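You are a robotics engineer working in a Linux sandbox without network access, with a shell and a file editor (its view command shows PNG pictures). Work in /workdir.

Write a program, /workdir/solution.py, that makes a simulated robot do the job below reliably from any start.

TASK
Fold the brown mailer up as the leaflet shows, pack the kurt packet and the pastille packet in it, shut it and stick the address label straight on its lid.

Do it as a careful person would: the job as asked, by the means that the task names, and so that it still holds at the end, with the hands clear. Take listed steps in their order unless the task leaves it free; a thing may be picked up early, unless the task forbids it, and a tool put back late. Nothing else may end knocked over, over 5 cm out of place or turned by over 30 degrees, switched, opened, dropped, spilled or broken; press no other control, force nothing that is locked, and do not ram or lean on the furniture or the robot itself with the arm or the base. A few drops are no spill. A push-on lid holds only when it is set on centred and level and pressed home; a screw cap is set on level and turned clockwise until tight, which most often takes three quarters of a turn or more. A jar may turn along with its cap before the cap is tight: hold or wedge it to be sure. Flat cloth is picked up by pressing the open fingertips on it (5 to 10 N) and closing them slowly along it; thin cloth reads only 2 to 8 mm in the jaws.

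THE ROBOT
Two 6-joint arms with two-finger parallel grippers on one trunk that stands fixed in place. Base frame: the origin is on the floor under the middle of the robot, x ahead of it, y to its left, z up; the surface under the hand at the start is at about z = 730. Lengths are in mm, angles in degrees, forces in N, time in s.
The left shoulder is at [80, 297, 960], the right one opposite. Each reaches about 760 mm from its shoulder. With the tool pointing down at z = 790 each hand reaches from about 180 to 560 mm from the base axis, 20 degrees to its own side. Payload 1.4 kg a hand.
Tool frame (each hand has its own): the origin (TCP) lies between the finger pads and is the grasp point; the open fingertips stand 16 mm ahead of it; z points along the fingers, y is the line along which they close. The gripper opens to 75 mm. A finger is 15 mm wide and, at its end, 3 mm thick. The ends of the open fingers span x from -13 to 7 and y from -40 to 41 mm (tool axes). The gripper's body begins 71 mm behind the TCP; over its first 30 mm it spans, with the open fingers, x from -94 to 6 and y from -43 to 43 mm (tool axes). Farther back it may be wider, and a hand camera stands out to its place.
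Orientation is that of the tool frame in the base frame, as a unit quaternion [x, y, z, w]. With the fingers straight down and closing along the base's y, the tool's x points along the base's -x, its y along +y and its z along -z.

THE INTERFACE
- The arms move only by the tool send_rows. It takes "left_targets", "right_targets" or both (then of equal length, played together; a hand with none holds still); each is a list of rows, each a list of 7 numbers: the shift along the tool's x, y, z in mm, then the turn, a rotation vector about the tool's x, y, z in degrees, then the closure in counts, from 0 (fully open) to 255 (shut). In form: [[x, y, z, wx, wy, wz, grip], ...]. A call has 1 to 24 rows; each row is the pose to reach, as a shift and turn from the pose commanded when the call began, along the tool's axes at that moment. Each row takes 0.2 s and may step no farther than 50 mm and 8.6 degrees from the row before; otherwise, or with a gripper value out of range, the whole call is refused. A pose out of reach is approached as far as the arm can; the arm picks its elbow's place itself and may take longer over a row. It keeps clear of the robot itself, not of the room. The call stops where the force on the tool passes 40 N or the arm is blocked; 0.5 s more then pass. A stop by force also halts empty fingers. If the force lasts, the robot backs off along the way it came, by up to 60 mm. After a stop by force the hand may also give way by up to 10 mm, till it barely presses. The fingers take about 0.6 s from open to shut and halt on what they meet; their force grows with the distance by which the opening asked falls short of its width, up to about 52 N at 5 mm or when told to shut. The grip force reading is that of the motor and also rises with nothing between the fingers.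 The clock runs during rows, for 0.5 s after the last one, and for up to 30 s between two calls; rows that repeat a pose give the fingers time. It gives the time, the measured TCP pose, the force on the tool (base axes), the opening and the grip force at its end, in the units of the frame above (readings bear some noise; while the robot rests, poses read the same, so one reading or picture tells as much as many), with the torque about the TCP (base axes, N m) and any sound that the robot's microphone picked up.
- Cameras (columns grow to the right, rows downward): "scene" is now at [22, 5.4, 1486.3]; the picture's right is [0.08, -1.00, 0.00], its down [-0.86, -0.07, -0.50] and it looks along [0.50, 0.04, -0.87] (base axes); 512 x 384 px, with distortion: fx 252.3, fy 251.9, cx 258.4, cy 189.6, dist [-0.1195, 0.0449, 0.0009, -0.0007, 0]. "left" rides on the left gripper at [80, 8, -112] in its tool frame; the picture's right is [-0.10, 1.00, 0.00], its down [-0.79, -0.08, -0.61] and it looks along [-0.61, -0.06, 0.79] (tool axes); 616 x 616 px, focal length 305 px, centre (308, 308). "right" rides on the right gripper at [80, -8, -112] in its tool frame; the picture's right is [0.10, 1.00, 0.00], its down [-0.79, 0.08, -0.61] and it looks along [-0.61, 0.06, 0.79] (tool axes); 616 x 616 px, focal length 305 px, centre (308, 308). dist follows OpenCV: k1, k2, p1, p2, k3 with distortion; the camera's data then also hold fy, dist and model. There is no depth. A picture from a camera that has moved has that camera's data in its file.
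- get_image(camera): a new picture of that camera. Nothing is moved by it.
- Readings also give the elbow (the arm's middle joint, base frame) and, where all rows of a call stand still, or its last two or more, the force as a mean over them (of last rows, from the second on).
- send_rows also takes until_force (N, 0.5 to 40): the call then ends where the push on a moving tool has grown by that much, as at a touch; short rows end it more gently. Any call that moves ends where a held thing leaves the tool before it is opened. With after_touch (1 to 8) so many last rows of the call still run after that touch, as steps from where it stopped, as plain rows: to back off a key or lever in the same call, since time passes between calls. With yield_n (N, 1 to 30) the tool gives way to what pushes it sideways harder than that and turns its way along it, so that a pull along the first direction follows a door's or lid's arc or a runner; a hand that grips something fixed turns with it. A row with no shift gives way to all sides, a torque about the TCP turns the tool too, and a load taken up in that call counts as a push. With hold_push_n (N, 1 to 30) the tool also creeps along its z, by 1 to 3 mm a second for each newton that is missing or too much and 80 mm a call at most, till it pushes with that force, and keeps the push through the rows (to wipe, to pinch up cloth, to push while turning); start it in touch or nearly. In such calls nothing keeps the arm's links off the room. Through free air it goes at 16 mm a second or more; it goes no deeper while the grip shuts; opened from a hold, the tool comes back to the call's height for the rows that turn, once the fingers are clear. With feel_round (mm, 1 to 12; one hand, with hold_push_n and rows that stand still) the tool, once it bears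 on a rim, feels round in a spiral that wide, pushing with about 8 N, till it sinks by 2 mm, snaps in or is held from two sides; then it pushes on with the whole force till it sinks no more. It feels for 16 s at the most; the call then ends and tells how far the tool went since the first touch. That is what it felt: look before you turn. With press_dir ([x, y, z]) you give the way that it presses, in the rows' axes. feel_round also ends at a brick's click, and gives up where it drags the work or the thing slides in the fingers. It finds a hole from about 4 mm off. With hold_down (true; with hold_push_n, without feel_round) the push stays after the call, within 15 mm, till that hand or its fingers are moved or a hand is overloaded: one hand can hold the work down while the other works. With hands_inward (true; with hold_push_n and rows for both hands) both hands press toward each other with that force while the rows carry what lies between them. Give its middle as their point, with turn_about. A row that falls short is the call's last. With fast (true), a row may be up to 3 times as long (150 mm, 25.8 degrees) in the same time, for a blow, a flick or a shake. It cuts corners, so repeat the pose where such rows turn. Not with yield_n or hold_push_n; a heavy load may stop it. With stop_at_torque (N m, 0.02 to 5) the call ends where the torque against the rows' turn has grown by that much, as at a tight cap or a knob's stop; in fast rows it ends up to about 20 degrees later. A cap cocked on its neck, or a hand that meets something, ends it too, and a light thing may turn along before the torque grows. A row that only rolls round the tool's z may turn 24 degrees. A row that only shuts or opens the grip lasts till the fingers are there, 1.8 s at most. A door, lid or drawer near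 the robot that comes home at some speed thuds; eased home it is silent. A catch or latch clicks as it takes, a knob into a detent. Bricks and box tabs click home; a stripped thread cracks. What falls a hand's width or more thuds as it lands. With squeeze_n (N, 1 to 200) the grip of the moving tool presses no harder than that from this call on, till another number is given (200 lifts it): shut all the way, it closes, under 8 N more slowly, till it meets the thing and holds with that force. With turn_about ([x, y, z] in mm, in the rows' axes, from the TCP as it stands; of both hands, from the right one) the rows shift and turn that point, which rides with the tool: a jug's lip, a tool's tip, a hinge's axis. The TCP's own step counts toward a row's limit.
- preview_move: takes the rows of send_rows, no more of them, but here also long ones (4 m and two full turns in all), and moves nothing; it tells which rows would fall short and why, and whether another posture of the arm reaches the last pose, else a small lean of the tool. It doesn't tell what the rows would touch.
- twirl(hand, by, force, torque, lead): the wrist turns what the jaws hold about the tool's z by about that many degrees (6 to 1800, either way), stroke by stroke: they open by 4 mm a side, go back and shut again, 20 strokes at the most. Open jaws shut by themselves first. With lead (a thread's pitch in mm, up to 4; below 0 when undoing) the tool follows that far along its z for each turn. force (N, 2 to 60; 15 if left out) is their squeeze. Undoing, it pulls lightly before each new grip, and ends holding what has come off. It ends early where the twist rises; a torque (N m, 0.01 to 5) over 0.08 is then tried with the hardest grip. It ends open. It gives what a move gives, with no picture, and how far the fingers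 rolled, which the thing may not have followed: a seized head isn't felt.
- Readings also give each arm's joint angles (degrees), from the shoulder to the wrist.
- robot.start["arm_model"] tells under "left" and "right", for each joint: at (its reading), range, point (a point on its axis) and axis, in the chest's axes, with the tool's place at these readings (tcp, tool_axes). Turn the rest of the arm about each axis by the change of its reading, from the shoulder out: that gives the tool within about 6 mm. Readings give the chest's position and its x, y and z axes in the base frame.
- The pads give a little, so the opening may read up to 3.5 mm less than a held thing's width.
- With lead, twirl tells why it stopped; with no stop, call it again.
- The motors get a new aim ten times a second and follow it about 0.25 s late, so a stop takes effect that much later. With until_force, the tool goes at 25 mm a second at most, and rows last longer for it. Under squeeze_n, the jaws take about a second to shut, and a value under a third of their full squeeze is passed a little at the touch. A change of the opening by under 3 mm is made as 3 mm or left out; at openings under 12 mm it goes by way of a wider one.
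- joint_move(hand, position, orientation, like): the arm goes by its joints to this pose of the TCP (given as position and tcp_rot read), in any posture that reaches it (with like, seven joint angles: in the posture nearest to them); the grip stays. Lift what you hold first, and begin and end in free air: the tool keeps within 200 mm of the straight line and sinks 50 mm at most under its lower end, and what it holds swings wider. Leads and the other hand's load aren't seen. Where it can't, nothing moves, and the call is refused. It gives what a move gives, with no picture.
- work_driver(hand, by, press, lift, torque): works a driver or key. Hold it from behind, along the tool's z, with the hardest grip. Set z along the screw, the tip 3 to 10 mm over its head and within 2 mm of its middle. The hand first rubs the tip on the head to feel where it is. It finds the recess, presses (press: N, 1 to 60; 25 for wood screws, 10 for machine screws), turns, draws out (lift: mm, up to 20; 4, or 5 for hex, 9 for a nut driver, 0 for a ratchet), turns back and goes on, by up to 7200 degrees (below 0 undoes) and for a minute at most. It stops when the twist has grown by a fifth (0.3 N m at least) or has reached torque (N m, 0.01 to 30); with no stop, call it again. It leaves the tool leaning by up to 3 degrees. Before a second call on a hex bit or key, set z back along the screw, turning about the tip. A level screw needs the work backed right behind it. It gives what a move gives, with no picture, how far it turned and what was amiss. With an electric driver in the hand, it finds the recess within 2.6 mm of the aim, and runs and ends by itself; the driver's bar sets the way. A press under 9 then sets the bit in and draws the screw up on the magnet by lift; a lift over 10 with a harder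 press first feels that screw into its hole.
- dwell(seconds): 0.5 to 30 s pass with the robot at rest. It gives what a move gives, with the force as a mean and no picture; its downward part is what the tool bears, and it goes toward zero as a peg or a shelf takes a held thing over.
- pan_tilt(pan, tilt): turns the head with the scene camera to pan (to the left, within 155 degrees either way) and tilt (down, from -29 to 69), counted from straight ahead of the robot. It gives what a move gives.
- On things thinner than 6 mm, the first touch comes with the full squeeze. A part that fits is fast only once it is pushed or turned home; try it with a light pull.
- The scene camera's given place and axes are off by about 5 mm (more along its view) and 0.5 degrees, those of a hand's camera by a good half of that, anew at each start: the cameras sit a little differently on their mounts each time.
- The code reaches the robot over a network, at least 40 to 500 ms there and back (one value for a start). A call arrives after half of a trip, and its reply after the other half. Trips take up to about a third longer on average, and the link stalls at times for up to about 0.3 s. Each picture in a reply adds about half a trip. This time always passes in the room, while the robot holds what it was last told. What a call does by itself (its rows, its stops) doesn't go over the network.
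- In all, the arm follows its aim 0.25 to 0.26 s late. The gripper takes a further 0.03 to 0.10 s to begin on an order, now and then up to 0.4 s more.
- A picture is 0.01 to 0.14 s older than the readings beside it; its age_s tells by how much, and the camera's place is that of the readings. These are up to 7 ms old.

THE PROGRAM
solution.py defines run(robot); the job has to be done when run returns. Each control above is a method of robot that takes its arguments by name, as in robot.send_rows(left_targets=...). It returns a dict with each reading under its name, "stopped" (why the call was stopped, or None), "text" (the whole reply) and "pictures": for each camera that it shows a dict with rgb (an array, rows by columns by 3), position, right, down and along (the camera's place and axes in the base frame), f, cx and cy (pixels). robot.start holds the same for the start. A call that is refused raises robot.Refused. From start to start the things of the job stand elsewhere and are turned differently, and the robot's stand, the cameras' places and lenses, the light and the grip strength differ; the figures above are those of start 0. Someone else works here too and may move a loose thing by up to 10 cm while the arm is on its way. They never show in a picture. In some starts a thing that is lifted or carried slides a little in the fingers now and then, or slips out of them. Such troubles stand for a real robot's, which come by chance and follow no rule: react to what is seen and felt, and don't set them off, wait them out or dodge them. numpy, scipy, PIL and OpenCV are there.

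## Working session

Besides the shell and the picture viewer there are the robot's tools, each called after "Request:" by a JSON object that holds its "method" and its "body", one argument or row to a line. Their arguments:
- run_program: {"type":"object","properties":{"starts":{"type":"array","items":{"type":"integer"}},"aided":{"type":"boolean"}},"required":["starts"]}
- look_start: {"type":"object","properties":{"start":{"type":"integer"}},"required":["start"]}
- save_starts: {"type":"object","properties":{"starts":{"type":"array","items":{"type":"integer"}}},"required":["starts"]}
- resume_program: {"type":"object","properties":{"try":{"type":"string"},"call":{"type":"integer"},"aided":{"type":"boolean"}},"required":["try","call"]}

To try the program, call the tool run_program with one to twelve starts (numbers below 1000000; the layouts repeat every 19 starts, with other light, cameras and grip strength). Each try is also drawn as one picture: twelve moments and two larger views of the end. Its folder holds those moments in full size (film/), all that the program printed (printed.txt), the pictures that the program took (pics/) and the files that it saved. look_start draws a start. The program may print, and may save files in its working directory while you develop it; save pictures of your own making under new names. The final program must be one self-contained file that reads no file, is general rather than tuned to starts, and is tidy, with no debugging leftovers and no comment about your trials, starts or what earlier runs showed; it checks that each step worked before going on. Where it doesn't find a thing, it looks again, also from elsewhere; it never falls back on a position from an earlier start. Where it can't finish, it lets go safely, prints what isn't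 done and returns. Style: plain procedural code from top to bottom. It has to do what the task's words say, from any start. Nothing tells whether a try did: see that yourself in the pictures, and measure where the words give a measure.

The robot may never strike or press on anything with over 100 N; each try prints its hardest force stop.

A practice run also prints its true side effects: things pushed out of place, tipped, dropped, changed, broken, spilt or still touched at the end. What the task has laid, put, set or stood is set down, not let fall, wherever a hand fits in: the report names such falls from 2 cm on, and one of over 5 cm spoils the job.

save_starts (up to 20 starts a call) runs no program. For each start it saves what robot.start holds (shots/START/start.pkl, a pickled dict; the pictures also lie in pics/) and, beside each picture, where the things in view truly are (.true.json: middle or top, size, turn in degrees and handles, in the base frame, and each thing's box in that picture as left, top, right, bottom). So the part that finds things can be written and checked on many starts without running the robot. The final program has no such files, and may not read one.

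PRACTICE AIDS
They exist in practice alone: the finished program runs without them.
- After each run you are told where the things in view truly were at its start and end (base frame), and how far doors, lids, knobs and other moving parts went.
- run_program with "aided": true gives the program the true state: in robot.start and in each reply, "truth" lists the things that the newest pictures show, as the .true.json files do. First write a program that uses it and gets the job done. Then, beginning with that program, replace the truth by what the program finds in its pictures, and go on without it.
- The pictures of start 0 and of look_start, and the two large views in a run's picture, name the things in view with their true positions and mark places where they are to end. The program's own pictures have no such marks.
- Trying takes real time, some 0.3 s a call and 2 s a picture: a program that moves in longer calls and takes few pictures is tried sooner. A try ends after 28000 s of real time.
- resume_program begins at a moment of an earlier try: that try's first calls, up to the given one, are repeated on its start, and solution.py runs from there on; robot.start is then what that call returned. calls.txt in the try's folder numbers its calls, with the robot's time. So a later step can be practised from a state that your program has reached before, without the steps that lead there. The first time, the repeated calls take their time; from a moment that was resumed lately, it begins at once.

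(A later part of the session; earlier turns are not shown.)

```bash
cd /workdir; cat src/g_fold.py
```

```text
# ---------------------------------------------------------------- creasing

def pin(p, R, load=10):
    """Holds the mailer down with shut fingertips."""
    p = touching(p, R)
    return [way(p + z * UP, R) for z in (10, 4, 0)] + [way(p, R, -press * UP) for press in (2, (2 * load + 6) / 5, (4 * load + 2) / 5, load, load)]


def unpin(h, rise=15):
    at_rest = stay(h, force=(0, 0, 0))
    return [stay(h, force=S.arm[h].force / 2), at_rest, way(at_rest.p + 12 * UP, at_rest.R), way(at_rest.p + rise * UP, at_rest.R, step=45)]


def outward(name):
    return along(*PANELS[name].out)


def finger(R, out, opening):
    """The inner corner of the end of the finger on that side."""
    return vec(4.5, np.sign(R[:, 1] @ out) * opening / 2, 16)


def swung(name, edge, angle, reach=1.0, under=0.0):
    """A point of a panel, a share of the way from its crease to the given edge, with the panel at this angle."""
    panel, edge = PANELS[name], vec(*edge, CARD / 2)
    p = edge - panel.out * ((edge - panel.crease) @ panel.out) * (1 - reach) - under * UP
    return on_panel(name, p, **{name: angle})


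def pry_tuck(x, press):
    """Raises the tuck's edge by friction, far enough for it to stay off the table; False if the finger lost the edge."""
    out, held, holding = outward('tuck'), at(0, 20, CARD), slanted(outward('front'), 35, 12)
    R, start = slanted(out, 12), at(x, 308, 0.5)
    fly({'left': route('left', start + 7 * out + 22 * UP, R, opening=45, point=finger(R, out, 45), over=TABLE + 100),
         'right': route('right', held + 24 * UP, holding, opening=0, over=TABLE + 100)})
    against = pin(held, holding, 12)
    move({'left': [way(start + 7 * out + z * UP, R) for z in (10, 4, 0)] + [way(start + 7 * out, R, -3 * UP, hold=2)], 'right': against})
    floor = np.clip(where('left')[2] - start[2], -5, 5) * UP
    acting = [way(start + floor + gap * out, R, -press * UP - push * out)
              for gap, push in ((4, 2), (2, 3.5), (0, 4.5), (0, 5.5), (0, 6.3), (0, 7), (0, 7.5), (0, 8), (0, 8), (0, 8))]

    def edge(lid):
        return on_panel('tuck', (x, 308, 1), back=min(lid, 9), lid=lid, tuck=min(lid / 4, 4)) + floor

    for a in (0, 0, 0.15, 0.3, 0.6, 1, 1.4, 2, 2.7, 3.5, 4.5, 5.5, 6.5, 7.7, 9, 11, 13, 15, 17, 19, 21, 23, 24, 24):
        radial = unit(edge(a) - on_panel('lid', (x, 127, 1), back=min(a, 9)))
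        acting.append(way(edge(a), R, -8 * radial + min(1.3, a / 6) * np.cross(along(1, 0, 0), radial)))
    move({'left': acting, 'right': [way(against[-1].p, holding, -12 * UP + max(0, -w.force @ out - 2.5) * out) for w in acting]})
    overrun = (edge(24) - where('left')) @ radial;say('  overrun',overrun.round())
    move({'left': [way(edge(18), R, -4 * radial), way(edge(12), R, -1 * radial), way(edge(7) + 8 * out, R), way(edge(6) + 30 * out, R)],
          'right': [way(against[-1].p, holding, -12 * UP + push * out) for push in (1, 0)]})
    return overrun < 20


def break_back():
    """Gets a finger under the raised tuck and lifts it till the back wall's crease gives."""
    out = outward('tuck')
    R = slanted(out, 45, 10)
    edge = on_panel('tuck', (0, 308, 0), back=1, lid=6, tuck=1) if S.box['lid'] < 3 else on_panel('tuck', (0, 308, 0))
    below = edge - min(20, 0.5 * (edge[2] - TABLE)) * UP
    ways = [way(below + 27 * out + 28 * UP, R, opening=75, point=finger(R, out, 75), swing=8), way(below + 17 * out + 7 * UP, R),
            way(below + 10 * out, R, hold=1), way(below - 5 * out, R, step=8), way(below - 25 * out + 8 * UP, R, 0.5 * UP, step=10)]
    for a in (9, 14, 20, 27, 34, 41, 48, 48, 48, 36, 24, 14):
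        ways.append(way(on_panel('tuck', (0, 280, 0), back=max(a, S.box['back']), lid=8, tuck=0), R, 1.2 * UP))
    move({'left': ways + [way(ways[-1].p + 50 * out, R), way(ways[-1].p + 50 * out + 30 * UP, R, opening=0, point=TIP)]})


def tuck_height():
    return on_panel('tuck', (0, 308, 0))[2] - TABLE


def lift_lid_end(least):
    """Creases the blank's back so far that the tuck stands this high off the table."""
    out = outward('tuck')
    for x, press in ((0, 1.8), (-25, 2.6), (25, 1.3), (0, 2.2), (-25, 3.2), (25, 1.8), (0, 2.6), (0, 1.5)):
        try:
            if tuck_height() > 13:
                R, held, holding = slanted(out, 45, 10), at(0, 20, CARD), slanted(-out, 35, 12)
                fly({'left': route('left', at(0, 365, 90), R, opening=75, over=TABLE + 130),
                     'right': route('right', held + 24 * UP, holding, opening=0, over=TABLE + 100)})
                move({'right': pin(held, holding, 12)})
                break_back()
            elif pry_tuck(x, press):
                break_back()
            move({'right': unpin('right', 60)})
        except Stopped:
            recover()
        look({'back': 12, 'lid': 6}, {'back': 1, 'lid': 3}, x=10, y=10)
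        if tuck_height() > least:
            return
        if not is_at(S.first_place, 2) and tuck_height() < 35:
            drag_blank(S.first_place)
    raise GiveUp('the lid could not be lifted off the table')


def beside(h, name, edge, backward):
    """The route that lays an open finger next to a flat panel's edge."""
    out = outward(name)
    R, p = slanted(out, 45, backward), swung(name, edge, 0) + 14 * out + (5.5 + backward / 6) * UP
    return route(h, p + 20 * UP, R, opening=75, point=finger(R, out, 75), over=TABLE + 100) + [way(p + 6 * UP, R), way(p, R)]


def slip_under(h, name, far=34):
    now, out = stay(h), outward(name)
    move({h: [way(now.p - 18 * out + UP, now.R, step=9), way(now.p - far * out + 5 * UP, now.R, step=9, hold=1)]})


def felt_angle(h, name):
    """The angle round a panel's crease at which the fingertip stands."""
    panel = PANELS[name]
    p = apply(inverse(frames(S.box)[panel.parent]), where(h)) - panel.crease
    return np.degrees(np.arctan2(p[2], p @ panel.out))


def raise_front():
    """Tips the blank by pressing its lid down, gets a finger under the front wall and bends it over."""
    out, edge, holding = outward('front'), (30, -126.3), slanted(outward('back'), 35, 12)
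    fly({'left': route('left', on_panel('lid', (0, 215, 30)), holding, opening=0, over=TABLE + 130), 'right': beside('right', 'front', edge, 10)})
    move({'left': [way(at(0, 215, 25), holding, step=15)] + pin(at(0, 215, CARD), holding, 4)})
    slip_under('right', 'front')
    move({'left': unpin('left', 25) + [way(at(0, 205, 90), holding, step=20), way(at(30, 8, 60), holding, step=45), way(at(30, 8, 25), holding)]
          + pin(at(30, 8, CARD), holding, 14)})
    R = stay('right').R

    def at_angle(a, push):
        return way(swung('front', edge, a, 0.82, 1.5), R, frames({**S.box, 'front': a})['front'][:3, 2] * push)

    ways = [way(stay('right').p, R, 1.75 * (UP - out), opening=w, point=finger(R, out, w)) for w in (59, 42, 26)]
    ways += [at_angle(a, push) for a, push in ((22, 4.2), (30, 5.6), (40, 7), (50, 7))]
    for push in (7, 9, 11):
        move({'right': ways + [at_angle(55, push)] * 2})
        ways = [];say('  felt',felt_angle('right', 'front').round())
        if felt_angle('right', 'front') > 58:
            break
    ways = [at_angle(a, np.interp(a, (90, 135), (4.5, 7))) for a in (70, 81, 92, 103, 114, 125, 136, 136, 136)]
    ways += [at_angle(a, push) for a, push in ((120, 2.8), (104, 0.7), (88, 0), (72, 0), (58, 0))]
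    move({'right': ways + [way(ways[-1].p + 30 * (out + UP), R), way(ways[-1].p + 30 * out + 70 * UP, R)]})
    move({'left': unpin('left', 90)})


def stand_lid_up():
    """Pinches the tuck and swings lid and back wall up together, keeping them taut."""
    out, start = outward('back'), dict(S.box)
    held, holding = at(0, 10, CARD), slanted(-out, 22, 12)

    def on_tuck(back, y=274.0, push=0.0, pull=0.0, **more):
        left = np.interp(back, (start['back'], 60), (1, 0))
        bends = {'back': back, 'lid': start['lid'] * left - 4 * (1 - left), 'tuck': start['tuck'] * left}
        T = frames({**S.box, **bends})['tuck']
        R = slanted(out, min(66, 90 - sum(bends.values())), np.interp(S.box['y'], (-10, 90), (20, 42)))
        return way(apply(T, (-5, y, CARD / 2)), R, push * T[:3, 2] + pull * T[:3, 1], swing=8.3, step=45, **more)

    first = on_tuck(start['back'], 335)
    fly({'left': route('left', first.p, first.R, opening=60, over=TABLE + 150),
         'right': route('right', held + 24 * UP, holding, opening=0, over=TABLE + 100)})
    ways = [on_tuck(start['back'], 305), on_tuck(start['back'], hold=1), on_tuck(start['back'], opening=0, hold=3)]
    move({'left': ways, 'right': pin(held, holding, 14)})
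    check_grip('left', CARD)
    ways = [on_tuck(a, push=1.8, pull=np.interp(a, (45, 70), (3.5, 0))) for a in np.r_[start['back'] + 2, np.arange(start['back'] + 6, 98, 7), 98]]
    ways += [on_tuck(a) for a in (90, 78, 66, 56)]
    move({'left': ways + [on_tuck(52, opening=60, hold=2), on_tuck(52, 310), on_tuck(52, 345)]})
    move({'right': unpin('right', 60)})


def raise_back():
    """Bends the back wall far over with shut fingertips, so that it stays well up."""
    out, start = outward('back'), S.box['back']
    backward = np.interp(S.box['y'], (-10, 90), (20, 36))
    R, held, holding = slanted(out, 63, backward), at(0, -18, CARD), slanted(-out, 18, 12)

    def behind(back, push=0.0):
        T = frames({**S.box, 'back': back})['back']
        return way(apply(T, (0, 114, -4)), slanted(out, np.interp(back, (55, 90), (63, 52)), backward), push * T[:3, 2], step=45)

    fly({'left': [way(at(0, 320, 170), stay('left').R, opening=0, step=45), way(at(0, 300, 70), R, step=45, swing=14), way(at(0, 220, 30), R, step=45)],
         'right': route('right', held + 24 * UP, holding, opening=0)})
    ways = [way(at(0, y, z), R) for y, z in ((200, 24), (180, 20), (165, 18), (150, 16), (140, 16), (130, 16), (121, 17), (113, 18))]
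    ways += [behind(a, np.interp(a, (start, 110, 126), (1, 4.2, 7.5))) for a in np.r_[np.linspace(start + 4, 126, 9), 126, 126]]
    ways += [behind(a, push) for a, push in ((112, 3), (95, 1), (75, 0), (55, 0))]
    against = pin(held, holding, 14)
    against += [way(against[-1].p, holding, against[-1].force + max(0, -w.force @ out - 3) * out) for w in ways[8:]]
    move({'left': ways + [way(at(0, 170, 60), R), way(at(0, 290, 150), R, step=45)], 'right': against})
    move({'right': unpin('right', 90)})


def ready(h):
    """The route to a place beside the mailer from which the hand's camera sees it."""
    return route(h, at(200 * ACROSS[h], -30, 150), slanted(outward(h + ' outer'), 20, 5), over=TABLE + 130)


def front_grip(h, place=None, angle=85, x=35):
    """Where a hand pinches the upright front wall with the mailer at this place."""
    box = {**S.box, **dict(zip(PLACE, place_of(S.box) if place is None else place)), 'front': angle}
    return apply(frames(box)['front'], (x * ACROSS[h], -104, CARD / 2)), rz(box['yaw']) @ rx(85 - angle) @ rz(90 - 90 * SIDE[h]) @ ry(-23) @ DOWN


def take_front(h, others, **grip):
    """Pinches the front wall and draws it upright; a second try reaches for a wall that leans farther out."""
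    p, R = front_grip(h, **grip)
    for out, dip in ((12, 2), (22, 15)):
        start = p + out * outward('front') - dip * UP
        fly({h: route(h, start + (45 + dip) * UP, R, opening=70, over=TABLE + 135), **others})
        move({h: [way(start + 15 * UP, R), way(start, R, hold=1), way(p, R, opening=0, hold=3)]})
        if holds(h, CARD):
            return
        move({h: [way(p, R, opening=30, hold=1), way(p + 50 * UP, R)]})
        others = {}
    raise Stopped('the front wall was missed')


def leave_front(h, p, spring=6, opening=50):
    R, aside = stay(h).R, p + spring * outward('front')
    return [way(p, R), way(aside, R, opening=opening, hold=2), way(aside - 60 * R[:, 2] + 12 * own_side(h), R)]


def slide_to(h, goal):
    """Takes the mailer by its front wall and slides it to another place."""
    take_front(h, {OTHER[h]: ready(OTHER[h])} if abs(wrap(goal[2] - S.box['yaw'])) < 30 else {}, angle=90, x=55)
    path = best_path(outline(S.box), place_of(S.box), goal, held=True)
    length = max(abs(path[-1, 2] - path[0, 2]) / 6, np.linalg.norm(path[-1, :2] - path[0, :2]) / 20)
    places = [[np.interp(t, np.linspace(0, 1, len(path)), c) for c in path.T] for t in eased(length, 1)]
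    move({h: [way(*front_grip(h, place, 90, 55), step=45, swing=8.3) for place in places + places[-1:]]})
    S.box.update(zip(PLACE, goal))
    move({h: leave_front(h, stay(h).p, 9)})
    fly({h: ready(h) for h in SIDE})


def bring_to(h, goal):
    """Slides the mailer to this place till a look shows it there."""
    for _ in range(4):
        before = dict(zip(PLACE, place_of(S.box)))
        try:
            slide_to(h, goal)
        except Stopped:
            recover()
        look({**dict(zip(PLACE, goal)), 'front': 69}, before, x=12, y=12, yaw=6)
        if is_at(goal, 1.3):
            return
    raise GiveUp('the mailer would not slide into place')


def carry_round():
    """Turns the mailer so that its sides point to the two arms."""
    R = front_grip('left')[1]
    fly({'right': rest('right'), 'left': [way(at(0, 290, 150), stay('left').R), way(at(-20, 280, 255), R, step=45, swing=14),
                                          way(at(-35, 170, 255), R, step=60), way(at(-35, -40, 130), R, step=70)]})
    bring_to('left', S.place_for['ears'])


def pushing(p, R, way_on):
    """Where the shut fingertips are when their end touches p on its way in this direction."""
    return p + 5.5 * R[:, 0] - way_on * (abs(way_on @ R) @ (8, 3, 0))


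def ear_ways(h, wall):
    """Ways for shut fingertips that get behind an ear and bend it far in; its wall gives as it is pushed."""
    name, out, back = '%s %s ear' % (h, wall), outward(h + ' outer'), wall == 'back'
    ways = []
    for a, push in ((-40, 0), (-24, 0), (-8, 0.3), (8, 1.2), *((a, 2.1) for a in range(22, 62, 13)), *((a, 1.7) for a in range(75, 168, 14)),
                    (168, 2.5), (168, 2.5), (146, 0.5), (121, 0), (96, 0), (71, 0)):
        R = slanted(out, np.interp(a, (20, 90), (45, 30)), np.interp(a, (-40, 20, 110), (5, 5, 15) if back else (7, 14, 8)))
        T = frames({**S.box, name: a, wall: S.box[wall] + 8 * push * cos(a)})[name]
        p = apply(T, (ACROSS[h] * np.interp(a, (40, 100), (133, 140)), 93 if back else -89, 0))
        ways.append(way(np.maximum(pushing(p, R, T[:3, 2]), touching(vec(p[0], p[1], TABLE + 7), R) * UP - (999, 999, 0)), R, push * T[:3, 2] * (1, 1, back)))
    return ways


def across(h, x, z, y=-10):
    """A point so far out toward this hand's side, and so high."""
    return at(ACROSS[h] * x, y, z)


def fold_ears(h):
    """Bends in those ears of a side that still stand out while the other hand holds the base down."""
    other, out = OTHER[h], outward(h + ' outer')
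    held, holding = across(h, 15, CARD), slanted(-out, 25, 12)
    for k, wall in enumerate(wall for wall in ('front', 'back') if S.box['%s %s ear' % (h, wall)] < 74):
        ways = ear_ways(h, wall)
        first, R, aside = ways[0].p, ways[0].R, 45 * out + 12 * outward(wall)
        routes = {h: route(h, first + aside + 25 * UP, R, opening=0, over=TABLE + 120)}
        fly(routes if k else {**routes, other: route(other, held + 24 * UP, holding, opening=0, over=TABLE + 120)})
        ways = ([way(first + aside + 4 * UP, R, hold=1), way(first + aside - 25 * out + 2 * UP, R)] + ways
                + [way(ways[-1].p + 60 * UP + 15 * out, ways[-1].R)])
        S.ears=getattr(S,'ears',0)+(h=='right' and wall=='front');S.trace=2*(S.ears==2 and wall=='front' and h=='right')
        move({h: ways} if k else {h: ways, other: pin(held, holding, 14)});S.trace=0
    move({other: unpin(other, 100)})
    fly({side: ready(side) for side in SIDE})


def side_edge(h):
    return ACROSS[h] * 229.3, -10


def side_ways(h):
    """Ways for a finger that lies under a side flap: they bend the flap upright, ease it back and leave it."""
    under, out = stay(h), outward(h + ' outer')
    ways = [way(under.p, under.R, opening=w, point=finger(under.R, out, w)) for w in (68, 61, 54, 47, 40, 40, 40, 40)]
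    for a, push in ((14, 1), (22, 1.7), *((a, 2) for a in range(32, 93, 10)), (98, 2), (98, 2), (85, 1), (70, 0.3), (55, 0), (40, 0), (28, 0)):
        ways.append(way(swung(h + ' outer', side_edge(h), a, 0.83, 1.5), under.R, push * (cos(a) * UP - sin(a) * out)))
    return ways + [way(ways[-1].p + 50 * out + 15 * UP, under.R), way(ways[-1].p + 60 * out + 80 * UP, under.R)]


def raise_side(h):
    """Lifts the mailer by its front wall to get a finger under a side flap, sets it down and bends the flap upright."""
    other, outer = OTHER[h], h + ' outer'
    take_front(other, {h: beside(h, outer, side_edge(h), 28)})
    p, R = front_grip(other)
    move({other: way(p + 42 * UP + 8 * outward('back'), R, step=15)})
    slip_under(h, outer, 28)
    move({h: side_ways(h), other: [way(p + z * UP, R) for z in (24, 12, 6, 3, 0)] + [way(p, R, -press * UP) for press in (2, 5, 8)]})
    move({other: [way(p, R, -3 * UP)] + leave_front(other, p)})


def hold_ends(h):
    """Pinches a back ear and bears down on it till the back wall is upright; the fingers then lie on the front ear and keep that wall up too."""
    other, name, start, out = OTHER[h], h + ' back ear', S.box['back'], outward(h + ' outer')
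    backward = np.interp(reach_to(h, across(h, 95, 0, 60)), (455, 505), (6, 22))

    def on_ear(back, press=0.0, above=0.0, **more):
        share = np.interp(back, (start, 90), (0, 1))
        skew = min(5, 10 * share)
        p = on_panel(name, (ACROSS[h] * 146, 100.5, CARD / 2), **{'back': back, name: 88 + skew})
        R = rz(-0.4 * ACROSS[h] * skew) @ slanted(out, -2, backward + (58 - backward) * share)
        to_crease = unit(np.cross(out, np.cross(at(0, 64, 0) - p, out)))
        return way(p + above * UP, R, press * (0.8 * (1 - share) * (to_crease + UP) - UP), **more)

    first = on_ear(start, above=50)
    take_front(other, {h: route(h, first.p, first.R, opening=36, over=TABLE + 120)}, angle=90, x=63)
    pushed_back = (where(other) - stay(other).p) @ outward('back')
    S.box.update(zip(PLACE[:2], at(0, np.clip(pushed_back - 4, -2, 9), 0)))
    move({h: [on_ear(start, above=15), on_ear(start, hold=1), on_ear(start, opening=0, hold=4)], other: stay(other, force=-3 * UP)}, squeeze_n=10)
    check_grip(h, CARD)
    move({h: [on_ear(start, 4)] + [on_ear(a, 8) for a in np.linspace(start, 92, 8)] + [on_ear(92, 10, hold=2)]}, snaps=1);say('  ends',pushed_back.round(),where(h)[2]-stay(h).p[2]);fine(other,'ends')
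    move({h: stay(h, hold=1), other: stay(other)}, squeeze_n=200)
    move({other: leave_front(other, stay(other).p, 0, 30)})
    S.box.update({'front': 88, 'back': 88, name: 90})


def free_ends(h):
    held = stay(h)
    move({h: [way(held.p, held.R), way(held.p, held.R, opening=30, hold=2)]})


def roll_over(h, ease):
    """Pushes a side flap upright and over the ears with one finger, backs its wall with the other and pinches it shut."""
    other, outer, top, inner, out = OTHER[h], h + ' outer', h + ' top', h + ' inner', outward(h + ' outer')

    def straddle(wall, bend, inward, down, clear=0.0):
        first, y = min(0.75 * bend, 90), np.interp(bend, (110, 160), (16, 43))
        T = frames({**S.box, outer: wall, top: first, inner: bend - first})
        outside = apply(T[outer], (ACROSS[h] * 147, y, -np.interp(bend, (60, 100), (9, 0))))
        inside = apply(T[inner], (ACROSS[h] * np.interp(bend, (50, 110), (197, 210)), y, -clear))
        span = inside - outside
        outward_lean = np.clip(np.degrees(np.arctan2(span[2], -span @ out)), 0, np.interp(wall, (30, 58), (40, 56)))
        R = slanted(out, outward_lean, np.interp(bend, (100, 160), (30, 48)))
        closing = R[:, 1] * np.sign(-R[:, 1] @ out)
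        opening = span @ closing if bend > 40 else np.interp(wall, (50, 88), (30, 56))
        return way(inside - closing * opening / 2, R, -inward * out - down * UP, opening=min(75, opening), point=TIP, swing=8.3)

    bent = S.box[top] + S.box[inner]
    if bent < 60:
        steps = [(30, 0, 0, 0, 8), (44, 0, 0.1, -0.1), (58, 0, 0.6, -0.4), (72, 2, 1.2, -0.4), (84, 4, 1.8, -0.2), (91, 8, 3, 0.3),
                 (92, 20, 4.4, 1.6), (92, 32, 5, 3), (92, 44, 4.6, 4.1), (92, 56, 3.7, 4.6), (92, 68, 2.8, 4.4), *[(91, 80, 2, 4.2)] * 4, (91, 92, 1.7, 4)]
    else:
        steps = [(wall, min(bent, 104), push, 0, 14) for wall, push in ((35, 0), (50, 0.5), (62, 1.5), (74, 2.3), (84, 2.8), (91, 3), (91, 3))]
    steps += [(90, 104, 1.4, 4.5), (90, 116, 1.2, 5.8), (90, 126, 1, 7), (90, 134, 1, 7.5), (90, 142, 1, 7.5), (90, 150, 1, 7), (90, 162, 1.2, 5), (90, 174, 1.5, 3)]
    ways = [straddle(*step) for step in steps]
    fly({h: route(h, ways[0].p + 45 * out + 25 * UP, ways[0].R, opening=ways[0].opening, over=TABLE + 150)})
    ways += [way(ways[-1].p, ways[-1].R, -3 * UP, opening=0, hold=2)]
    held = stay(other)
    easing = np.interp(np.arange(-len(ways), 0), (-15, -12, -5, -2), (0, 1, 1, 0.3)) * ease
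    others = [way(held.p + 6 * e * UP, held.R, held.force * (1 - e) - 0.8 * (w.force @ out) * out) for e, w in zip(easing, ways)]
    move({h: ways, other: others}, snaps=3);fine(h,'roll')
    check_grip(h, 9)
    S.box.update({outer: 90, top: 85, inner: 93})


def drop_tabs(h):
    """Keeps a light pinch on the rolled wall and presses on its ridge with the palm till the tabs click."""
    def pressing(press, backward=51, above=0.0, **more):
        return way(across(h, 95, 67 + above, -31), slanted(outward(h + ' outer'), -1, backward), -press * UP, point=PALM, **more)

    hardest = 19
    for squeeze in (4, 7, 3, 5):
        move({h: stay(h, hold=1)}, squeeze_n=squeeze);fine(h,'eased')
        borne = go({h: [pressing(press) for press in (4, 9, 13, 16, hardest)] + [pressing(hardest, backward) for backward in (53, 55, 55)]}, snaps=2);fine(h,'pressed%d'%hardest);say(S.clicks,S.last[h+'_ft_force'])
        if S.clicks >= 2:
            go({h: [pressing(14, 55), pressing(hardest - 4, 55, opening=24, hold=2)]}, snaps=1);fine(h,'seated')
            break
        hardest += np.clip(33 - np.linalg.norm(S.last[h + '_ft_force']), 0, 4) if borne else -3
        move({h: [pressing(10, 55), pressing(3, 53), pressing(3)]}, snaps=1)
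        move({h: [pressing(2, opening=15, hold=3), pressing(2, opening=0, hold=3)]}, snaps=1, squeeze_n=200);fine(h,'again')
        if h == 'left' and width('right') < 10:
            free_ends('right')
    move({h: [pressing(8, 55), pressing(3, 55, opening=24, hold=1), pressing(0, 55, 10), pressing(0, 55, 75)]}, snaps=1, squeeze_n=200);fine(h,'let go')


def seat_tabs(h):
    """Presses shut fingertips on the middle of a rolled wall's ridge."""
    R = upright(h, 16, -3)
    p = pushing(across(h, 91, 66, 0), R, -UP)
    fly({h: route(h, p + 45 * UP, R, opening=0, over=TABLE + 130)})
    go({h: [way(p + z * UP, R) for z in (25, 12, 4, 0)] + [way(p, R, -press * UP) for press in (3, 8, 13, 18, 22, 25, 25)]});fine(h,'seat');say(S.clicks,S.last[h+'_ft_force'])
    move({h: unpin(h, 70)}, snaps=1)
    fly({h: ready(h)});fine(h,'seat left')


def take_side(h):
    """Pinches a rolled side wall."""
    R, p = slanted(outward(h + ' outer'), 0, 22), across(h, 95, 40)
    fly({h: route(h, p - 65 * R[:, 2], R, opening=40)})
    move({h: [way(p, R, step=20, hold=1), way(p, R, opening=0, hold=3)]})
    check_grip(h, 9)


def slide_by_side(goal, press):
    """Slides the mailer, pinched by its left wall, to this place and bears down on it there."""
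    start, R, ways = place_of(S.box), stay('left').R, []
    for t in eased(max(np.linalg.norm((goal - start)[:2]) / 20, abs(goal[2] - start[2]) / 5), 1):
        S.box.update(zip(PLACE, start + t * (goal - start)))
        ways.append(way(across('left', 95, 40), rz(t * (goal[2] - start[2])) @ R))
    move({'left': ways + [way(ways[-1].p, ways[-1].R, -share * press * UP) for share in (0, 0.4, 1)]})


def slide_between(goal):
    """Clamps the mailer's side walls between the shut fingertips and slides it to this place."""
    def clamp(h, push=0.0, clear=0.0):
        out = outward(h + ' outer')
        R = slanted(out, 35, 22)
        return way(pushing(across(h, 100 + clear, 30 + clear / 2, -25), R, -out), R, -push * out, point=TIP)

    start = place_of(S.box)
    fly({h: route(h, clamp(h, clear=40).p, clamp(h).R, opening=0, over=TABLE + 130) for h in SIDE})
    ways = {h: [clamp(h, clear=clear) for clear in (25, 12, 4, 0)] + [clamp(h, push) for push in (2.5, 5)] for h in SIDE}
    for t in eased(max(np.linalg.norm((goal - start)[:2]) / 15, abs(goal[2] - start[2]) / 4), 1):
        S.box.update(zip(PLACE, start + t * (goal - start)))
        for h in SIDE:
            ways[h].append(clamp(h, 5))
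    move({h: ways[h] + [clamp(h, push) for push in (5, 2, 0)] + [clamp(h, clear=clear) for clear in (12, 40)] for h in SIDE})
    fly({h: ready(h) for h in SIDE})


def square_up(goal):
    """Slides the walled mailer back to this place if it has strayed."""
    for _ in range(3):
        if is_at(goal, 1.2):
            return
        before = dict(zip(PLACE, place_of(S.box)));say('  square up',before,goal)
        try:
            slide_between(goal)
        except Stopped:
            recover()
        look(dict(zip(PLACE, goal)), before, x=10, y=10, yaw=5)
    if not is_at(goal, 2.5):
        raise GiveUp('the mailer would not slide into place')


def lock_side(h):
    S.clicks = 0
    roll_over(h, h == 'left')
    drop_tabs(h)


def lock_left_side():
    hold_ends('right');S.only='^[FB]|^[oit]L';brief('held')
    lock_side('left')
    free_ends('right')
    held = stay('right')
    move({'right': [way(held.p - 50 * held.R[:, 2] + z * UP, held.R) for z in (25, 90)]})
    fly({h: ready(h) for h in SIDE})
    S.box.update(front=87, back=89)


def lock_right_side():
    """Takes the mailer by its rolled side to where the other side has room, and from there to its place for packing."""
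    take_side('left')
    slide_by_side(S.place_for['right'], 10)
    look({}, {'right outer': 15}, x=8, y=8, yaw=4, holding=True)
    if S.box['right outer'] < 26:
        fly({'right': beside('right', 'right outer', side_edge('right'), 28)})
        slip_under('right', 'right outer', 28)
        move({'right': side_ways('right')})
    lock_side('right')
    fly({'right': route('right', vec(410, -170, TABLE + 160), slanted(own_side('right'), 20, 5), over=TABLE + 130)})
    slide_by_side(PACKING_PLACE, 0)
    held = stay('left')
    move({'left': [way(held.p, held.R, opening=36, hold=2), way(held.p - 75 * held.R[:, 2], held.R)]})
    fly({h: ready(h) for h in SIDE})
```

```bash
cd /workdir; cat src/h_pack.py src/j_run.py src/i_label.py
```

```text
# ---------------------------------------------------------------- packing and shutting

def packet_grip(name):
    """The best grip across a packet's width, a little short of its middle, and the room that it has."""
    packet, other = S.things[name], S.things[PACKETS[1 - PACKETS.index(name)]]
    near = np.vstack([laid(outline(S.box), place_of(S.box)), laid(np.mgrid[-25:26:25, -50:51:20].reshape(2, -1).T, np.r_[other.top[:2], other.yaw])])
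    fingers = laid(np.mgrid[-45:46:90, -30:31:15].reshape(2, -1).T, np.r_[packet.top[:2], packet.yaw])
    grips = []
    for heading in packet.yaw + vec(90, -90):
        for angle in (25, 12):
            R = lean(heading, angle)
            p = touching(np.r_[packet.top[:2] + 17 * vec(cos(heading), sin(heading)), TABLE + 3], R)
            grips.append((p, R, min(15, cKDTree(near).query(fingers)[0].min() - 20, *(room('left', p + z * UP, R, 75) for z in (10, 90)))))
    return max(grips, key=lambda grip: grip[2])


def take_packet(name):
    """Grips a packet and lifts it, first sliding it to where there is room for that; False if it isn't held then."""
    size = LOOKS[name].width
    seek(name, 'left')
    for _ in range(3):
        p, R, spare = packet_grip(name)
        if spare > 0:
            break
        shove(name, parking_spot(name, laid(outline(S.box, [(x, y) for x in (-150, -200) for y in (-60, 0, 60)]), place_of(S.box)), True)[0])
    fly({'left': route('left', p + 40 * UP, R, opening=75, over=TABLE + 100)})
    move({'left': [way(p + 15 * UP, R), way(p, R, step=8, hold=1), way(p, R, opening=0, hold=5)]}, squeeze_n=25)
    say('  grip', width('left'), p, S.last['left_gripper_force'])
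    move({'left': [way(p + 10 * UP, R), way(p + 95 * UP, R, hold=1)]})
    return abs(width('left') - size) < 7


def put_packet(name, x):
    """Sets the held packet down on the mailer's floor, against the back wall to leave room for the tuck; False if it was lost on the way."""
    R, size = lean(S.box['yaw'] - 90, np.degrees(np.arccos(-stay('left').R[2, 2]))), LOOKS[name].width
    p = touching(at(x, 0, CARD + 3), R)
    move({'left': route('left', at(-210, -35, 100), R)[:-1] + [way(at(x, -27, 100), R, step=40), way(at(x, -17, 85), R, hold=1)]})
    move({'left': [way(at(x, -12, 60), R, step=15), way(p + along(0, -12, 9), R, step=15), way(p + 6 * UP, R, step=5), way(p, R, step=3), way(p, R, -3 * UP, hold=1)]})
    held = abs(width('left') - size) < 7;say('  at release', width('left'))
    move({'left': [way(p, R, opening=size + 8, hold=2), way(p + 30 * UP, R, step=15), way(at(x, -20, 115), R, hold=1)]}, squeeze_n=200)
    return held


def redness_inside():
    """The redness over the mailer's floor, beyond that of the table, in squares of 4 mm."""
    view, spots = take_view('scene'), np.insert(np.mgrid[-80:81:4, -35:56:4].reshape(2, -1).T, 2, 23, axis=1)
    return sample(view.red, pixels(view, camera_pose(view), on_panel('base', spots))) - table_colour(view)[0]


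def lies_outside(name):
    packet = find_thing(take_view('scene'), name)
    return packet is not None and np.linalg.norm((packet.top - at(0, 0, 0))[:2]) > 110


def pack_both():
    """Lays the packets side by side in the mailer; the pale one and the red one must then show on its brown floor."""
    square_up(PACKING_PLACE)
    floor = np.median(redness_inside())
    for name, x, change in zip(PACKETS, (-29, 33), (-0.33, 0.45)):
        for _ in range(5):
            if name in S.handled:
                break
            set_down = False
            try:
                if take_packet(name):
                    set_down = put_packet(name, x)
                else:
                    move({'left': stay('left', opening=75, hold=2)}, squeeze_n=200)
            except Stopped:
                recover()
            fly({'left': [way(at(-200, -40, 130), stay('left').R, step=60)]})
            look()
            area = 16 * ((redness_inside() - floor) / change > 1).sum();say('  area', name, area, set_down, truth().get(name))
            if area > 2200 and (set_down or area > 3400 and not lies_outside(name)):
                S.things[name] = SimpleNamespace(top=at(x, 6, CARD + LOOKS[name].height), yaw=S.box['yaw'])
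                S.handled.add(name)
        if name not in S.handled:
            raise GiveUp('the %s is not in the mailer' % name)


def on_flap(name, p, toward, camera, **angles):
    """A pinch at this point of a panel, with the fingers along one way in the panel and the camera to another."""
    T = frames({**S.box, **angles})[name]
    return apply(T, (*p, CARD / 2)), T[:3, :3] @ tool(toward, np.cross(toward, camera))


def on_wing(h, wing, lid, clear=0.0, down=0.0, **more):
    s = ACROSS[h]
    p, R = on_flap(h + ' wing', (s * 127, 208), vec(-s * sin(37), -cos(37), 0), vec(s, 0, 0), lid=lid, **{h + ' wing': wing})
    return way(p - clear * R[:, 2], R, -down * UP, swing=8.3, **more)


def leave_wing(h, lid):
    last = on_wing(h, 84, lid - 8, 50)
    return [on_wing(h, 84, lid, down=2), on_wing(h, 84, lid, opening=24, hold=2), on_wing(h, 86, lid - 3, 28), last,
            way(last.p + along(60 * ACROSS[h], 0, 20), last.R)]


def fold_wings():
    """Pinches both wings of the lid, turns them in and lowers the lid till they are between the side walls."""
    start, bent = S.box['lid'], {h: min(S.box[h + ' wing'], 70) for h in SIDE}
    first = {h: on_wing(h, bent[h], start) for h in SIDE}
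    fly({h: route(h, w.p + along(55 * ACROSS[h] * cos(bent[h]), -55 * sin(bent[h]), 10), w.R, opening=50) for h, w in first.items()})
    move({h: [on_wing(h, bent[h], start, hold=1), on_wing(h, bent[h], start, opening=0, hold=3)] for h in SIDE})
    for h in SIDE:
        check_grip(h, CARD)
    move({h: [on_wing(h, a, 0, down=1.5) for a in np.linspace(bent[h] + 4, 94, 14)] + [on_wing(h, 94, 0, down=2, hold=1)] for h in SIDE})
    move({h: [on_wing(h, 94, a, down=np.interp(a, (0, 25), (2, 4))) for a in (4, 9, 14, 19, 24, 29, 34, 38, 42, 42)] for h in SIDE})
    S.box.update({'lid': 42, 'left wing': 88, 'right wing': 88})


def by_tuck(skew, tuck, lid=42, clear=0.0, force=(0, 0, 0), **more):
    """The right hand's pinch on its end of the tuck."""
    p, R = on_flap('tuck', (62, 284), vec(-sin(skew), -cos(skew), 0), vec(-1, 0, 0), lid=lid, tuck=tuck)
    return way(p - clear * R[:, 2], R, along(*force), swing=8.3, **more)


def take_tuck(skew, tuck, lid):
    first = by_tuck(skew, tuck, lid, 70)
    fly({'right': route('right', first.p, first.R, opening=70)})
    move({'right': [by_tuck(skew, tuck, lid, 30), by_tuck(skew, tuck, lid, hold=1), by_tuck(skew, tuck, lid, opening=0, hold=3)]})
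    check_grip('right', CARD)


def leave_tuck(skew, tuck, lid):
    return [by_tuck(skew, tuck, lid), by_tuck(skew, tuck, lid, opening=45, hold=2), by_tuck(skew, tuck, lid, 70)]


def bend_tuck():
    """The right hand goes over from its wing to the tuck, draws the lid down by it and bends it as far as the wrist goes."""
    def farthest(skew):
        return next(a for a in range(0, 71, 2) if a == 70 or margin_of('right', by_tuck(skew, a, 38)) < 4)

    skew = max(range(56, 79, 2), key=farthest)
    most = farthest(skew);say('  most',most,skew)
    move({'right': leave_wing('right', 42), 'left': [on_wing('left', 90, 42, down=4), on_wing('left', 87, 42, down=6)]})
    take_tuck(skew, np.clip(S.box['tuck'], 0, most - 12), 42)
    move({'left': leave_wing('left', 42), 'right': [by_tuck(skew, 0, force=(0, 0, -1.5))]})
    ways = [by_tuck(skew, tuck, lid, force=(0, 0, -down))
            for tuck, lid, down in ((0, 47, 2), (0, 53, 2.5), (-1, 59, 3), (-2, 64, 3), (-3, 68, 3), (-3, 68, 3), (0, 61, 1.5), (3, 53, 0.7), (6, 45, 0.7))]
    ways += [by_tuck(skew, a, np.interp(a, (0, 30), (42, 38)), force=(0, min(a / 30, 0.7), -0.7)) for a in np.r_[np.linspace(10, most, 8), most, most]]
    ways += [by_tuck(skew, tuck, lid, force=(0, 0, -down)) for tuck, lid, down in ((most - 10, 40, 1), (32, 45, 1.5), (26, 49, 1.5), (23, 47, 0))]
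    move({'right': ways + leave_tuck(skew, 22, 43)})


def upright(h, forward, aside):
    """A tool that closes from the mailer's front to its back; its top leans to the front and to its own side."""
    return turn(along(forward, 0, 0)) @ lean(S.box['yaw'] + 90 + 90 * SIDE[h], aside)


def behind_lid(push=0.0, clear=0.0):
    """The left hand's shut fingertips against the back wall, under the lid's hinge."""
    R = upright('left', 0, 48) @ rz(-40)
    return way(pushing(at(-2 * clear, 68 + min(0.7 * clear, 14), 48 + 0.8 * clear), R, along(0, -1, 0)), R, push * along(0, -1, -0.4), point=TIP)


def backed(approach, ways, leaving):
    """The right hand goes these ways at the tuck while the left hand keeps the mailer from sliding back."""
    first, aside = approach[0], behind_lid(clear=65)
    fly({'right': route('right', first.p, first.R, opening=first.opening or 0, point=first.point, over=first.p[2]),
         'left': route('left', aside.p, aside.R, opening=0)})
    move({'left': [behind_lid(clear=gap) for gap in (50, 35, 20, 10, 4, 0)], 'right': approach}, snaps=2);S.trace=6*(start_no()%2)*(len(ways)>20);S.both=1
    move({'right': ways, 'left': [behind_lid(max(0, 0.85 * w.force @ along(0, 1, 0))) for w in ways]}, snaps=3);S.trace=0;both('done');S.both=0
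    move({'right': leaving, 'left': [behind_lid(clear=gap) for gap in (8, 20, 35, 50, 65)]}, snaps=2);both('left')


def curl_tuck():
    """The sloping back of the fingers bends the tuck far under."""
    def on_edge(tuck, push=0.0, clear=0.0):
        lid = np.interp(tuck, (25, 90), (S.box['lid'] - 2, 43))
        slope = np.interp(lid + tuck, (105, 130, 165), (42, 35, 20))
        R, normal = turn(along(42 - slope, 0, 0)) @ turn(along(0, 12, 0)) @ rz(S.box['yaw'] + 90) @ DOWN, along(0, cos(slope), -sin(slope))
        back = np.interp(tuck, (20, 50, 124), (20, 25, 19))
        return way(on_panel('tuck', (3, 308, 0), lid=lid, tuck=tuck) - clear * normal, R, push * normal, point=(-9 - 0.81 * back, 0, 16 - back))

    start = min(S.box['tuck'], 25)
    steps = [(25, 1), (32, 3.5), (40, 5.2), (48, 6.5), (56, 6.8), (65, 5.8), (75, 4.8), (85, 4.2), (95, 3.9), (105, 3.8), (115, 3.9),
             (124, 4), (124, 4), (124, 4), (110, 2.3), (92, 1), (74, 0), (60, 0)]
    backed([on_edge(start, clear=clear) for clear in (36, 30, 18, 9, 3, 0)], [on_edge(*step) for step in steps],
           [on_edge(55, clear=12), on_edge(45, clear=35)])


def tuck_in():
    """One finger keeps the tuck bent under while the other lowers the lid, till the tuck is behind the front wall."""
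    lid_rests, tuck_rests = S.box['lid'], min(S.box['tuck'], 62)

    def astride(lid, tuck, press=0.0, clear=0.0):
        T = frames({**S.box, 'lid': lid, 'tuck': tuck})
        front, back = apply(T['tuck'], (2, 293, -clear)), apply(T['lid'], (2, 214, 0))
        span = back - front
        R = upright('right', max(22, np.degrees(np.arctan2(span[2], span @ along(0, 1, 0)))), 18)
        closing = R[:, 1] * np.sign(R[:, 1] @ span)
        opening = min(72, span @ closing + np.interp(tuck, (70, 105), (10, 0)))
        push = np.clip(0.09 * (tuck - tuck_rests), 0, 6.1)
        return way(front + closing * opening / 2, R, push * T['tuck'][:3, 2] + press * T['lid'][:3, 2], opening=opening, point=TIP, swing=8.3)

    def on_lid(forward, opening, push=0.0, press=0.0, clear=0.0):
        T, R = frames({**S.box, 'lid': 75})['lid'], upright('right', forward, 18)
        return way(apply(T, (2, 212, -clear)), R, along(0, push, 0) + press * T[:3, 2],
                   opening=opening, point=finger(R, along(0, 1, 0), opening), swing=8.3)

    high = np.clip(lid_rests + 12, 45, 52)
    ways = [astride(np.interp(a, (tuck_rests, 90), (lid_rests, high)), a, max(0, a - 90) / 12) for a in np.linspace(tuck_rests + 4, 108, 7)]
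    ways += [astride(lid, tuck, press) for lid, tuck, press in ((high, 114, 2), *[(high, 118, 2.3)] * 2, (54, 118, 2.6), (57, 118, 2.9), (60, 118, 3.2),
                                                                (63, 117, 3.8), (66, 116, 4.8), (69, 114, 6), (72, 112, 7), *[(74, 111, 7.5)] * 3)]
    first = astride(lid_rests, tuck_rests, clear=12)
    backed([way(first.p - gap * first.R[:, 2], first.R, opening=first.opening, point=TIP) for gap in (45, 30, 15, 5, 0)] + [astride(lid_rests, tuck_rests)],
           ways + [on_lid(*step) for step in ((37, 49, 3.5, 6), (29, 49, 2.3, 4.7), (21, 49, 1, 3.7), (14, 53, 0, 3.2), *[(14, 62, 0, 3.2)] * 2)],
           [on_lid(14, 62, clear=clear) for clear in (0, 15, 40, 65)])


def lift_lid():
    """The fingertips get under both ends of a tuck that has stayed outside and raise the lid for another try."""
    def under(h, lid, x, below, lift=0.0):
        p = on_panel('tuck', (ACROSS[h] * x, 282, CARD), lid=lid)
        return way(p - below * UP, slanted(outward(h + ' outer'), 50, 25), lift * UP, point=TIP, step=20)

    start = S.box['lid']
    first = {h: under(h, start, 104, -5) for h in SIDE}
    fly({h: route(h, w.p, w.R, opening=0, over=TABLE + 130) for h, w in first.items()})
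    move({h: [under(h, start, x, below) for x, below in ((98, 18), (82, 42), (62, 42), (62, 30))]
          + [under(h, lid, 62, 28, 0.7) for lid in np.r_[np.linspace(start - 3, 43, 8), 43]]
          + [under(h, 43, x, below) for x, below in ((66, 38), (88, 45), (125, 30))] for h in SIDE}, snaps=1);both('lifted')
    fly({h: ready(h) for h in SIDE})


def press_home():
    """The left hand's shut fingertips press on the middle of the lid."""
    def on_lid(lid, down=0.0, clear=0.0):
        T, R = frames({**S.box, 'lid': lid})['lid'], upright('left', 0, 38)
        return way(pushing(apply(T, (-8, 189, -clear)), R, T[:3, 2]), R, -down * UP, point=TIP)

    start = min(S.box['lid'], 75)
    above = on_lid(start, clear=30)
    fly({'left': route('left', above.p, above.R, opening=0, over=above.p[2]) + [on_lid(start, clear=10)], 'right': ready('right')})
    move({'left': [on_lid(start, 1), on_lid(start + 2, 4)] + [on_lid(*step) for step in ((78, 7), (82, 9), (86, 10), (90, 11), *[(90, 13)] * 4)]})
    move({'left': unpin('left', 70)})
    fly({'left': ready('left')})


# ---------------------------------------------------------------- the job

def attempt(step, outcomes, least, tries=3, **spread):
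    """Does a step till a look shows that no angle is less than its least; outcomes holds the angles that it may leave."""
    for _ in range(tries):
        before = {name: S.box[name] for name in outcomes[0]}
        try:
            step()
        except Stopped as e:
            recover();say('  FAILED',e)
        look(*outcomes, before, **spread)
        if all(S.box[name] >= angle for name, angle in least.items()):
            return True
        say('  FAILED', {name: round(S.box[name]) for name in least})
    return False


def insist(done, trouble):
    if not done:
        raise GiveUp(trouble)


def front_wall_up():
    for least in (52, 62, 68):
        lift_lid_end(least)
        if attempt(raise_front, [{'front': 68}], {'front': 55}, 1 + (least == 68), front=6, lid=3):
            return
    raise GiveUp('the front wall stays down')


def back_wall_up():
    insist(attempt(stand_lid_up, [{'back': 38, 'lid': 5}], {'back': 26}, tuck=2), 'the lid stays down')
    insist(attempt(raise_back, [{'back': 47, 'lid': 2}], {'back': 39}, tuck=2) or S.box['back'] > 33, 'the back wall stays down')


def ears_and_side_up(h):
    ears, outer = [h + ' front ear', h + ' back ear'], h + ' outer'
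    outcomes = [{**dict(zip(ears, angles)), 'front': 52, 'back': 34} for angles in ((87, 87), (87, 0), (0, 87))]
    insist(attempt(lambda: fold_ears(h), outcomes, dict.fromkeys(ears, 74)) or min(S.box[ear] for ear in ears) > 60, 'an ear stays out')
    S.box.update(dict.fromkeys(ears, 87))
    if h == 'right' and abs(S.place_for['ears'][1] - S.place_for[h][1]) > 10:
        bring_to('left', S.place_for[h])
    insist(attempt(lambda: raise_side(h), [{outer: 39, 'front': 68, 'back': 39}], {outer: 24}, x=8, y=8), 'a side wall stays down')


def lock(h, step):
    """Rolls a side wall over till it stands by itself, then presses its tabs home."""
    names = [h + ' outer', h + ' top', h + ' inner', 'front', 'back']
    rolled, sprung = (90, 85, 93, 87, 89), (50, 33, 70, 68, 42) if h == 'left' else (50, 33, 70, 87, 89)
    stands = False
    for _ in range(6):
        before, again = [S.box[name] for name in names], stands
        try:
            seat_tabs(h) if again else step()
        except Stopped as e:
            recover();say('  FAILED',e)
        look(*(dict(zip(names, angles)) for angles in (rolled, sprung, before)), x=8, y=8, yaw=4)
        stands = S.box[h + ' outer'] > 80
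        if stands and again:
            S.box.update(zip(names, rolled))
            return
        if not stands: say('  FAILED lock')
    raise GiveUp('a side wall would not lock')


def wings_and_tuck():
    square_up(PACKING_PLACE)
    names = ['left wing', 'right wing', 'lid', 'tuck']
    outcomes = [dict(zip(names, angles)) for angles in ((87, 87, 41, 20), (55, 55, 10, 0))]
    insist(attempt(lambda: (fold_wings(), bend_tuck()), outcomes, dict(zip(names, (70, 70, 28))), x=8, y=8, yaw=4), 'the wings are not between the walls')
    S.box.update(dict.fromkeys(names[:2], 87))


def lid_shut():
    inside, outside, spread = {'lid': 76, 'tuck': 100}, {'lid': 64, 'tuck': 52}, {'x': 8, 'y': 8, 'yaw': 4}
    for _ in range(12):
        square_up(SHUTTING_PLACE)
        if S.box['lid'] > 82 or S.box['lid'] + S.box['tuck'] > 152:
            if attempt(press_home, [{'lid': 90, 'tuck': 89}, outside], {'lid': 84}, 1, **spread):
                S.box.update(lid=90, tuck=89)
                return
        elif S.box['lid'] < 30:
            wings_and_tuck()
        elif S.box['lid'] > 57:
            attempt(lift_lid, [{'lid': 45, 'tuck': 46}], {}, 1, **spread)
        elif S.box['tuck'] < 40:
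            attempt(curl_tuck, [{'lid': 46, 'tuck': 49}], {}, 1, **spread)
        else:
            attempt(tuck_in, [inside, outside], {}, 1, **spread)
    raise GiveUp('the lid would not shut')


def label_on():
    for _ in range(4):
        if 'label' in S.handled:
            fly({h: ready(h) for h in SIDE})
            look(x=8, y=8)
            if label_shows():
                press_label()
                return
        square_up(PACKING_PLACE);label_shows()
        grip = take_label()
        look(holding=True)
        S.handled.add('label')
        lay_label(grip)
    raise GiveUp('the label could not be taken')


def hands_clear():
    fly({h: rest(h) for h in SIDE});lab('end')
    insist(label_shows(), 'the label is not on the lid')


STAGES = (('laying the blank ready', get_ready),
          ('raising the front wall', front_wall_up),
          ('raising the back wall', back_wall_up),
          ('turning the mailer', carry_round),
          ('folding the right ears and side', lambda: ears_and_side_up('right')),
          ('sliding the mailer over', lambda: bring_to('right', S.place_for['left'])),
          ('folding the left ears and side', lambda: ears_and_side_up('left')),
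          ('locking the left side', lambda: lock('left', lock_left_side)),
          ('locking the right side', lambda: lock('right', lock_right_side)),
          ('packing', pack_both),
          ('folding the wings and the tuck', wings_and_tuck),
          ('shutting the lid', lid_shut),
          ('sticking the label on', label_on),
          ('the last check', hands_clear))


def do(stage):
    try:
        stage()
    except Stopped as e:
        recover();say('  FAILED stage',e)
        stage()
    anchor()


def run(robot):
    begin(robot)
    for k, (_, stage) in enumerate(STAGES):
        try:
            do(stage)
        except (GiveUp, robot.Refused) as trouble:
            recover()
            print('Gave up: %s. Not done: %s.' % (trouble, ', '.join(name for name, _ in STAGES[k:])))
            return
    print('The mailer is folded, packed, shut and labelled.')


# ---------------------------------------------------------------- the label

FREE = 79  # so much of the label's length stands out of the pinch


def on_label(T, grip, y, z, slope, opening=0.0, pull=0.0, **more):
    """A pinch for the near end of a label that lies at T; its lower fingertip is at (y, z), and the fingers slope so."""
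    M = T[:3, :3] @ rx(-slope)
    R = tool(M @ vec(-sin(grip.skew), cos(grip.skew), 0), grip.camera * M[:, 2])
    return way(apply(T, (0, y, z)), R, -pull * T[:3, 1], opening=opening, point=(-1, -grip.camera * opening / 2, 16), swing=8.3, **more)


def scoop(T, grip):
    """Ways that bring the lower finger up under the label's overhang and shut the other on it."""
    y, z, a = -50 + 14 * cos(grip.slope), -14 * sin(grip.slope), grip.slope
    ways = [on_label(T, grip, y - gap * sin(a) - back, z - gap * cos(a), a, 66) for gap, back in ((16, 18), (16, 0), (8, 0), (0, 0))]
    ways += [on_label(T, grip, y + 6 * sin(a), z + 6 * cos(a), a, 56)]
    return ways + [on_label(T, grip, -35, 3, a, opening) for opening in (44, 32, 20, 10, 0, 0, 0)]


def peel(T, grip):
    return [on_label(T, grip, -35 + 0.5 * s, 3 + 0.87 * s, np.interp(s, (0, 40), (grip.slope, 60))) for s in (6, 16, 26, 36, 46, 58, 70, 82, 96, 112, 130, 130, 130)]


def spare_for(w):
    q = joints_for('right', w.p, w.R, w.point)
    return min(4 * (joint_margin(q) - 3), gap_to_stand('right', balls('right', q, w.opening)) - 8)


def label_grip(T, lid):
    """The flattest and straightest pinch that the right hand can make both at the feeder and on the lid."""
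    def cost(grip):
        spare = min(map(spare_for, scoop(T, grip)[::3] + peel(T, grip)[::4] + [on_label(lid, grip, -36, 4, 32, 10), on_label(lid, grip, -5, 70, 50)]))
        return grip.slope + 0.3 * abs(grip.skew) + 4 * max(0, 5 - spare)

    return min((SimpleNamespace(camera=camera, skew=skew, slope=slope)
                for camera in (1, -1) for skew in range(-20, 46, 5) for slope in range(30, 76, 5)), key=cost)


def take_label():
    """Pinches the label's overhang and peels it off the feeder."""
    label = seek('label', 'right')
    T = pose(label.top, rz(label.yaw))
    grip = label_grip(T, lid_top());say('  label', label.top, label.yaw, grip, truth().get('address label'))
    ways = scoop(T, grip)
    fly({'right': route('right', ways[0].p + 60 * UP, ways[0].R, opening=66, point=ways[0].point, over=TABLE + 150)})
    move({'right': [way(ways[0].p + 20 * UP, ways[0].R)] + ways[:1] * 2});lab('before')
    move({'right': ways[1:5]+ways[4:5]});lab('scooped')
    move({'right': ways[5:]});lab('pinched')
    move({'right': peel(T, grip)});lab('peeled')
    return grip


def lay_label(grip):
    """Sets the label's far end on the lid and lays it down; the left hand holds it there while the pinch lets go."""
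    def swung_down(angle, above=0.0, **more):
        return on_label(lid, grip, 50 - FREE * cos(angle), FREE * sin(angle) + above, 32, **more)

    def dab(y, press=6):
        return pin(apply(lid, (0, y, 0)), pressing, press)

    lid = lid_top()
    pressing, first, near = upright('left', 0, 30), swung_down(37, 35), 50 - FREE
    fly({'right': route('right', first.p, first.R, point=first.point, over=lid[2, 3] + 125) + [way(first.p, first.R, hold=2)],
         'left': route('left', apply(lid, (-75, 30, 75)), upright('left', 8, 12), opening=0)});lab('over')
    move({'right': [swung_down(37, above) for above in (20, 10, 5, 2, 2)], 'left': [way(apply(lid, (-60, 40, 60)), pressing)]})
    move({'right': [swung_down(a, 3) for a in (31, 24, 17, 10, 4)] + [swung_down(0, 4, pull=0.5, hold=1)]});lab('laid')
    move({'left': [way(apply(lid, (-10, 38, 30)), pressing)] + dab(38) + [way(apply(lid, (0, 38, 12)), pressing)] + dab(16)
          + [way(apply(lid, (0, 16, 12)), pressing)] + dab(-6, 8)})
    move({'right': [on_label(lid, grip, near, 4, 32, opening) for opening in (8, 14, 14)]
          + [on_label(lid, grip, near - y, 4, 32, 14) for y in (7, 15, 25, 40)] + [on_label(lid, grip, near - 75, 40, 32, 14)]});lab('left go')
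    move({'left': unpin('left', 15) + dab(-35) + unpin_from(dab(-35)[-1])})


def press_label():
    """Dabs the label down along both of its sides."""
    R, lid = lean(S.box['yaw'] - 90, 22), lid_top()
    fly({'left': route('left', apply(lid, (0, 40, 30)), R, opening=52, over=TABLE + 120)})
    ways = []
    for y in (40, 20, 0, -20, -40):
        down = pin(apply(lid, (0, y - 6, 0)), R, 10)
        ways += down + unpin_from(down[-1], 14)
    move({'left': ways + [way(ways[-1].p + 50 * UP, R)]})


def unpin_from(pressed, rise=60):
    return [way(pressed.p, pressed.R, pressed.force / 3), way(pressed.p + 10 * UP, pressed.R), way(pressed.p + rise * UP, pressed.R)]


def lid_top():
    return pose(at(0, 1.7, 66), rz(S.box['yaw']))


def label_shows():
    """Whether the middle of the lid is much paler than its sides."""
    view = take_view('scene')
    middle, sides = (np.nanmedian(sample(view.red, pixels(view, camera_pose(view), apply(lid_top(), [(x, y, 0) for x in xs for y in range(-40, 41, 5)]))))
                     for xs in (range(-25, 26, 5), (-75, -70, -65, 65, 70, 75)));say('  label shows',middle,sides)
    return middle < sides - 0.25
```

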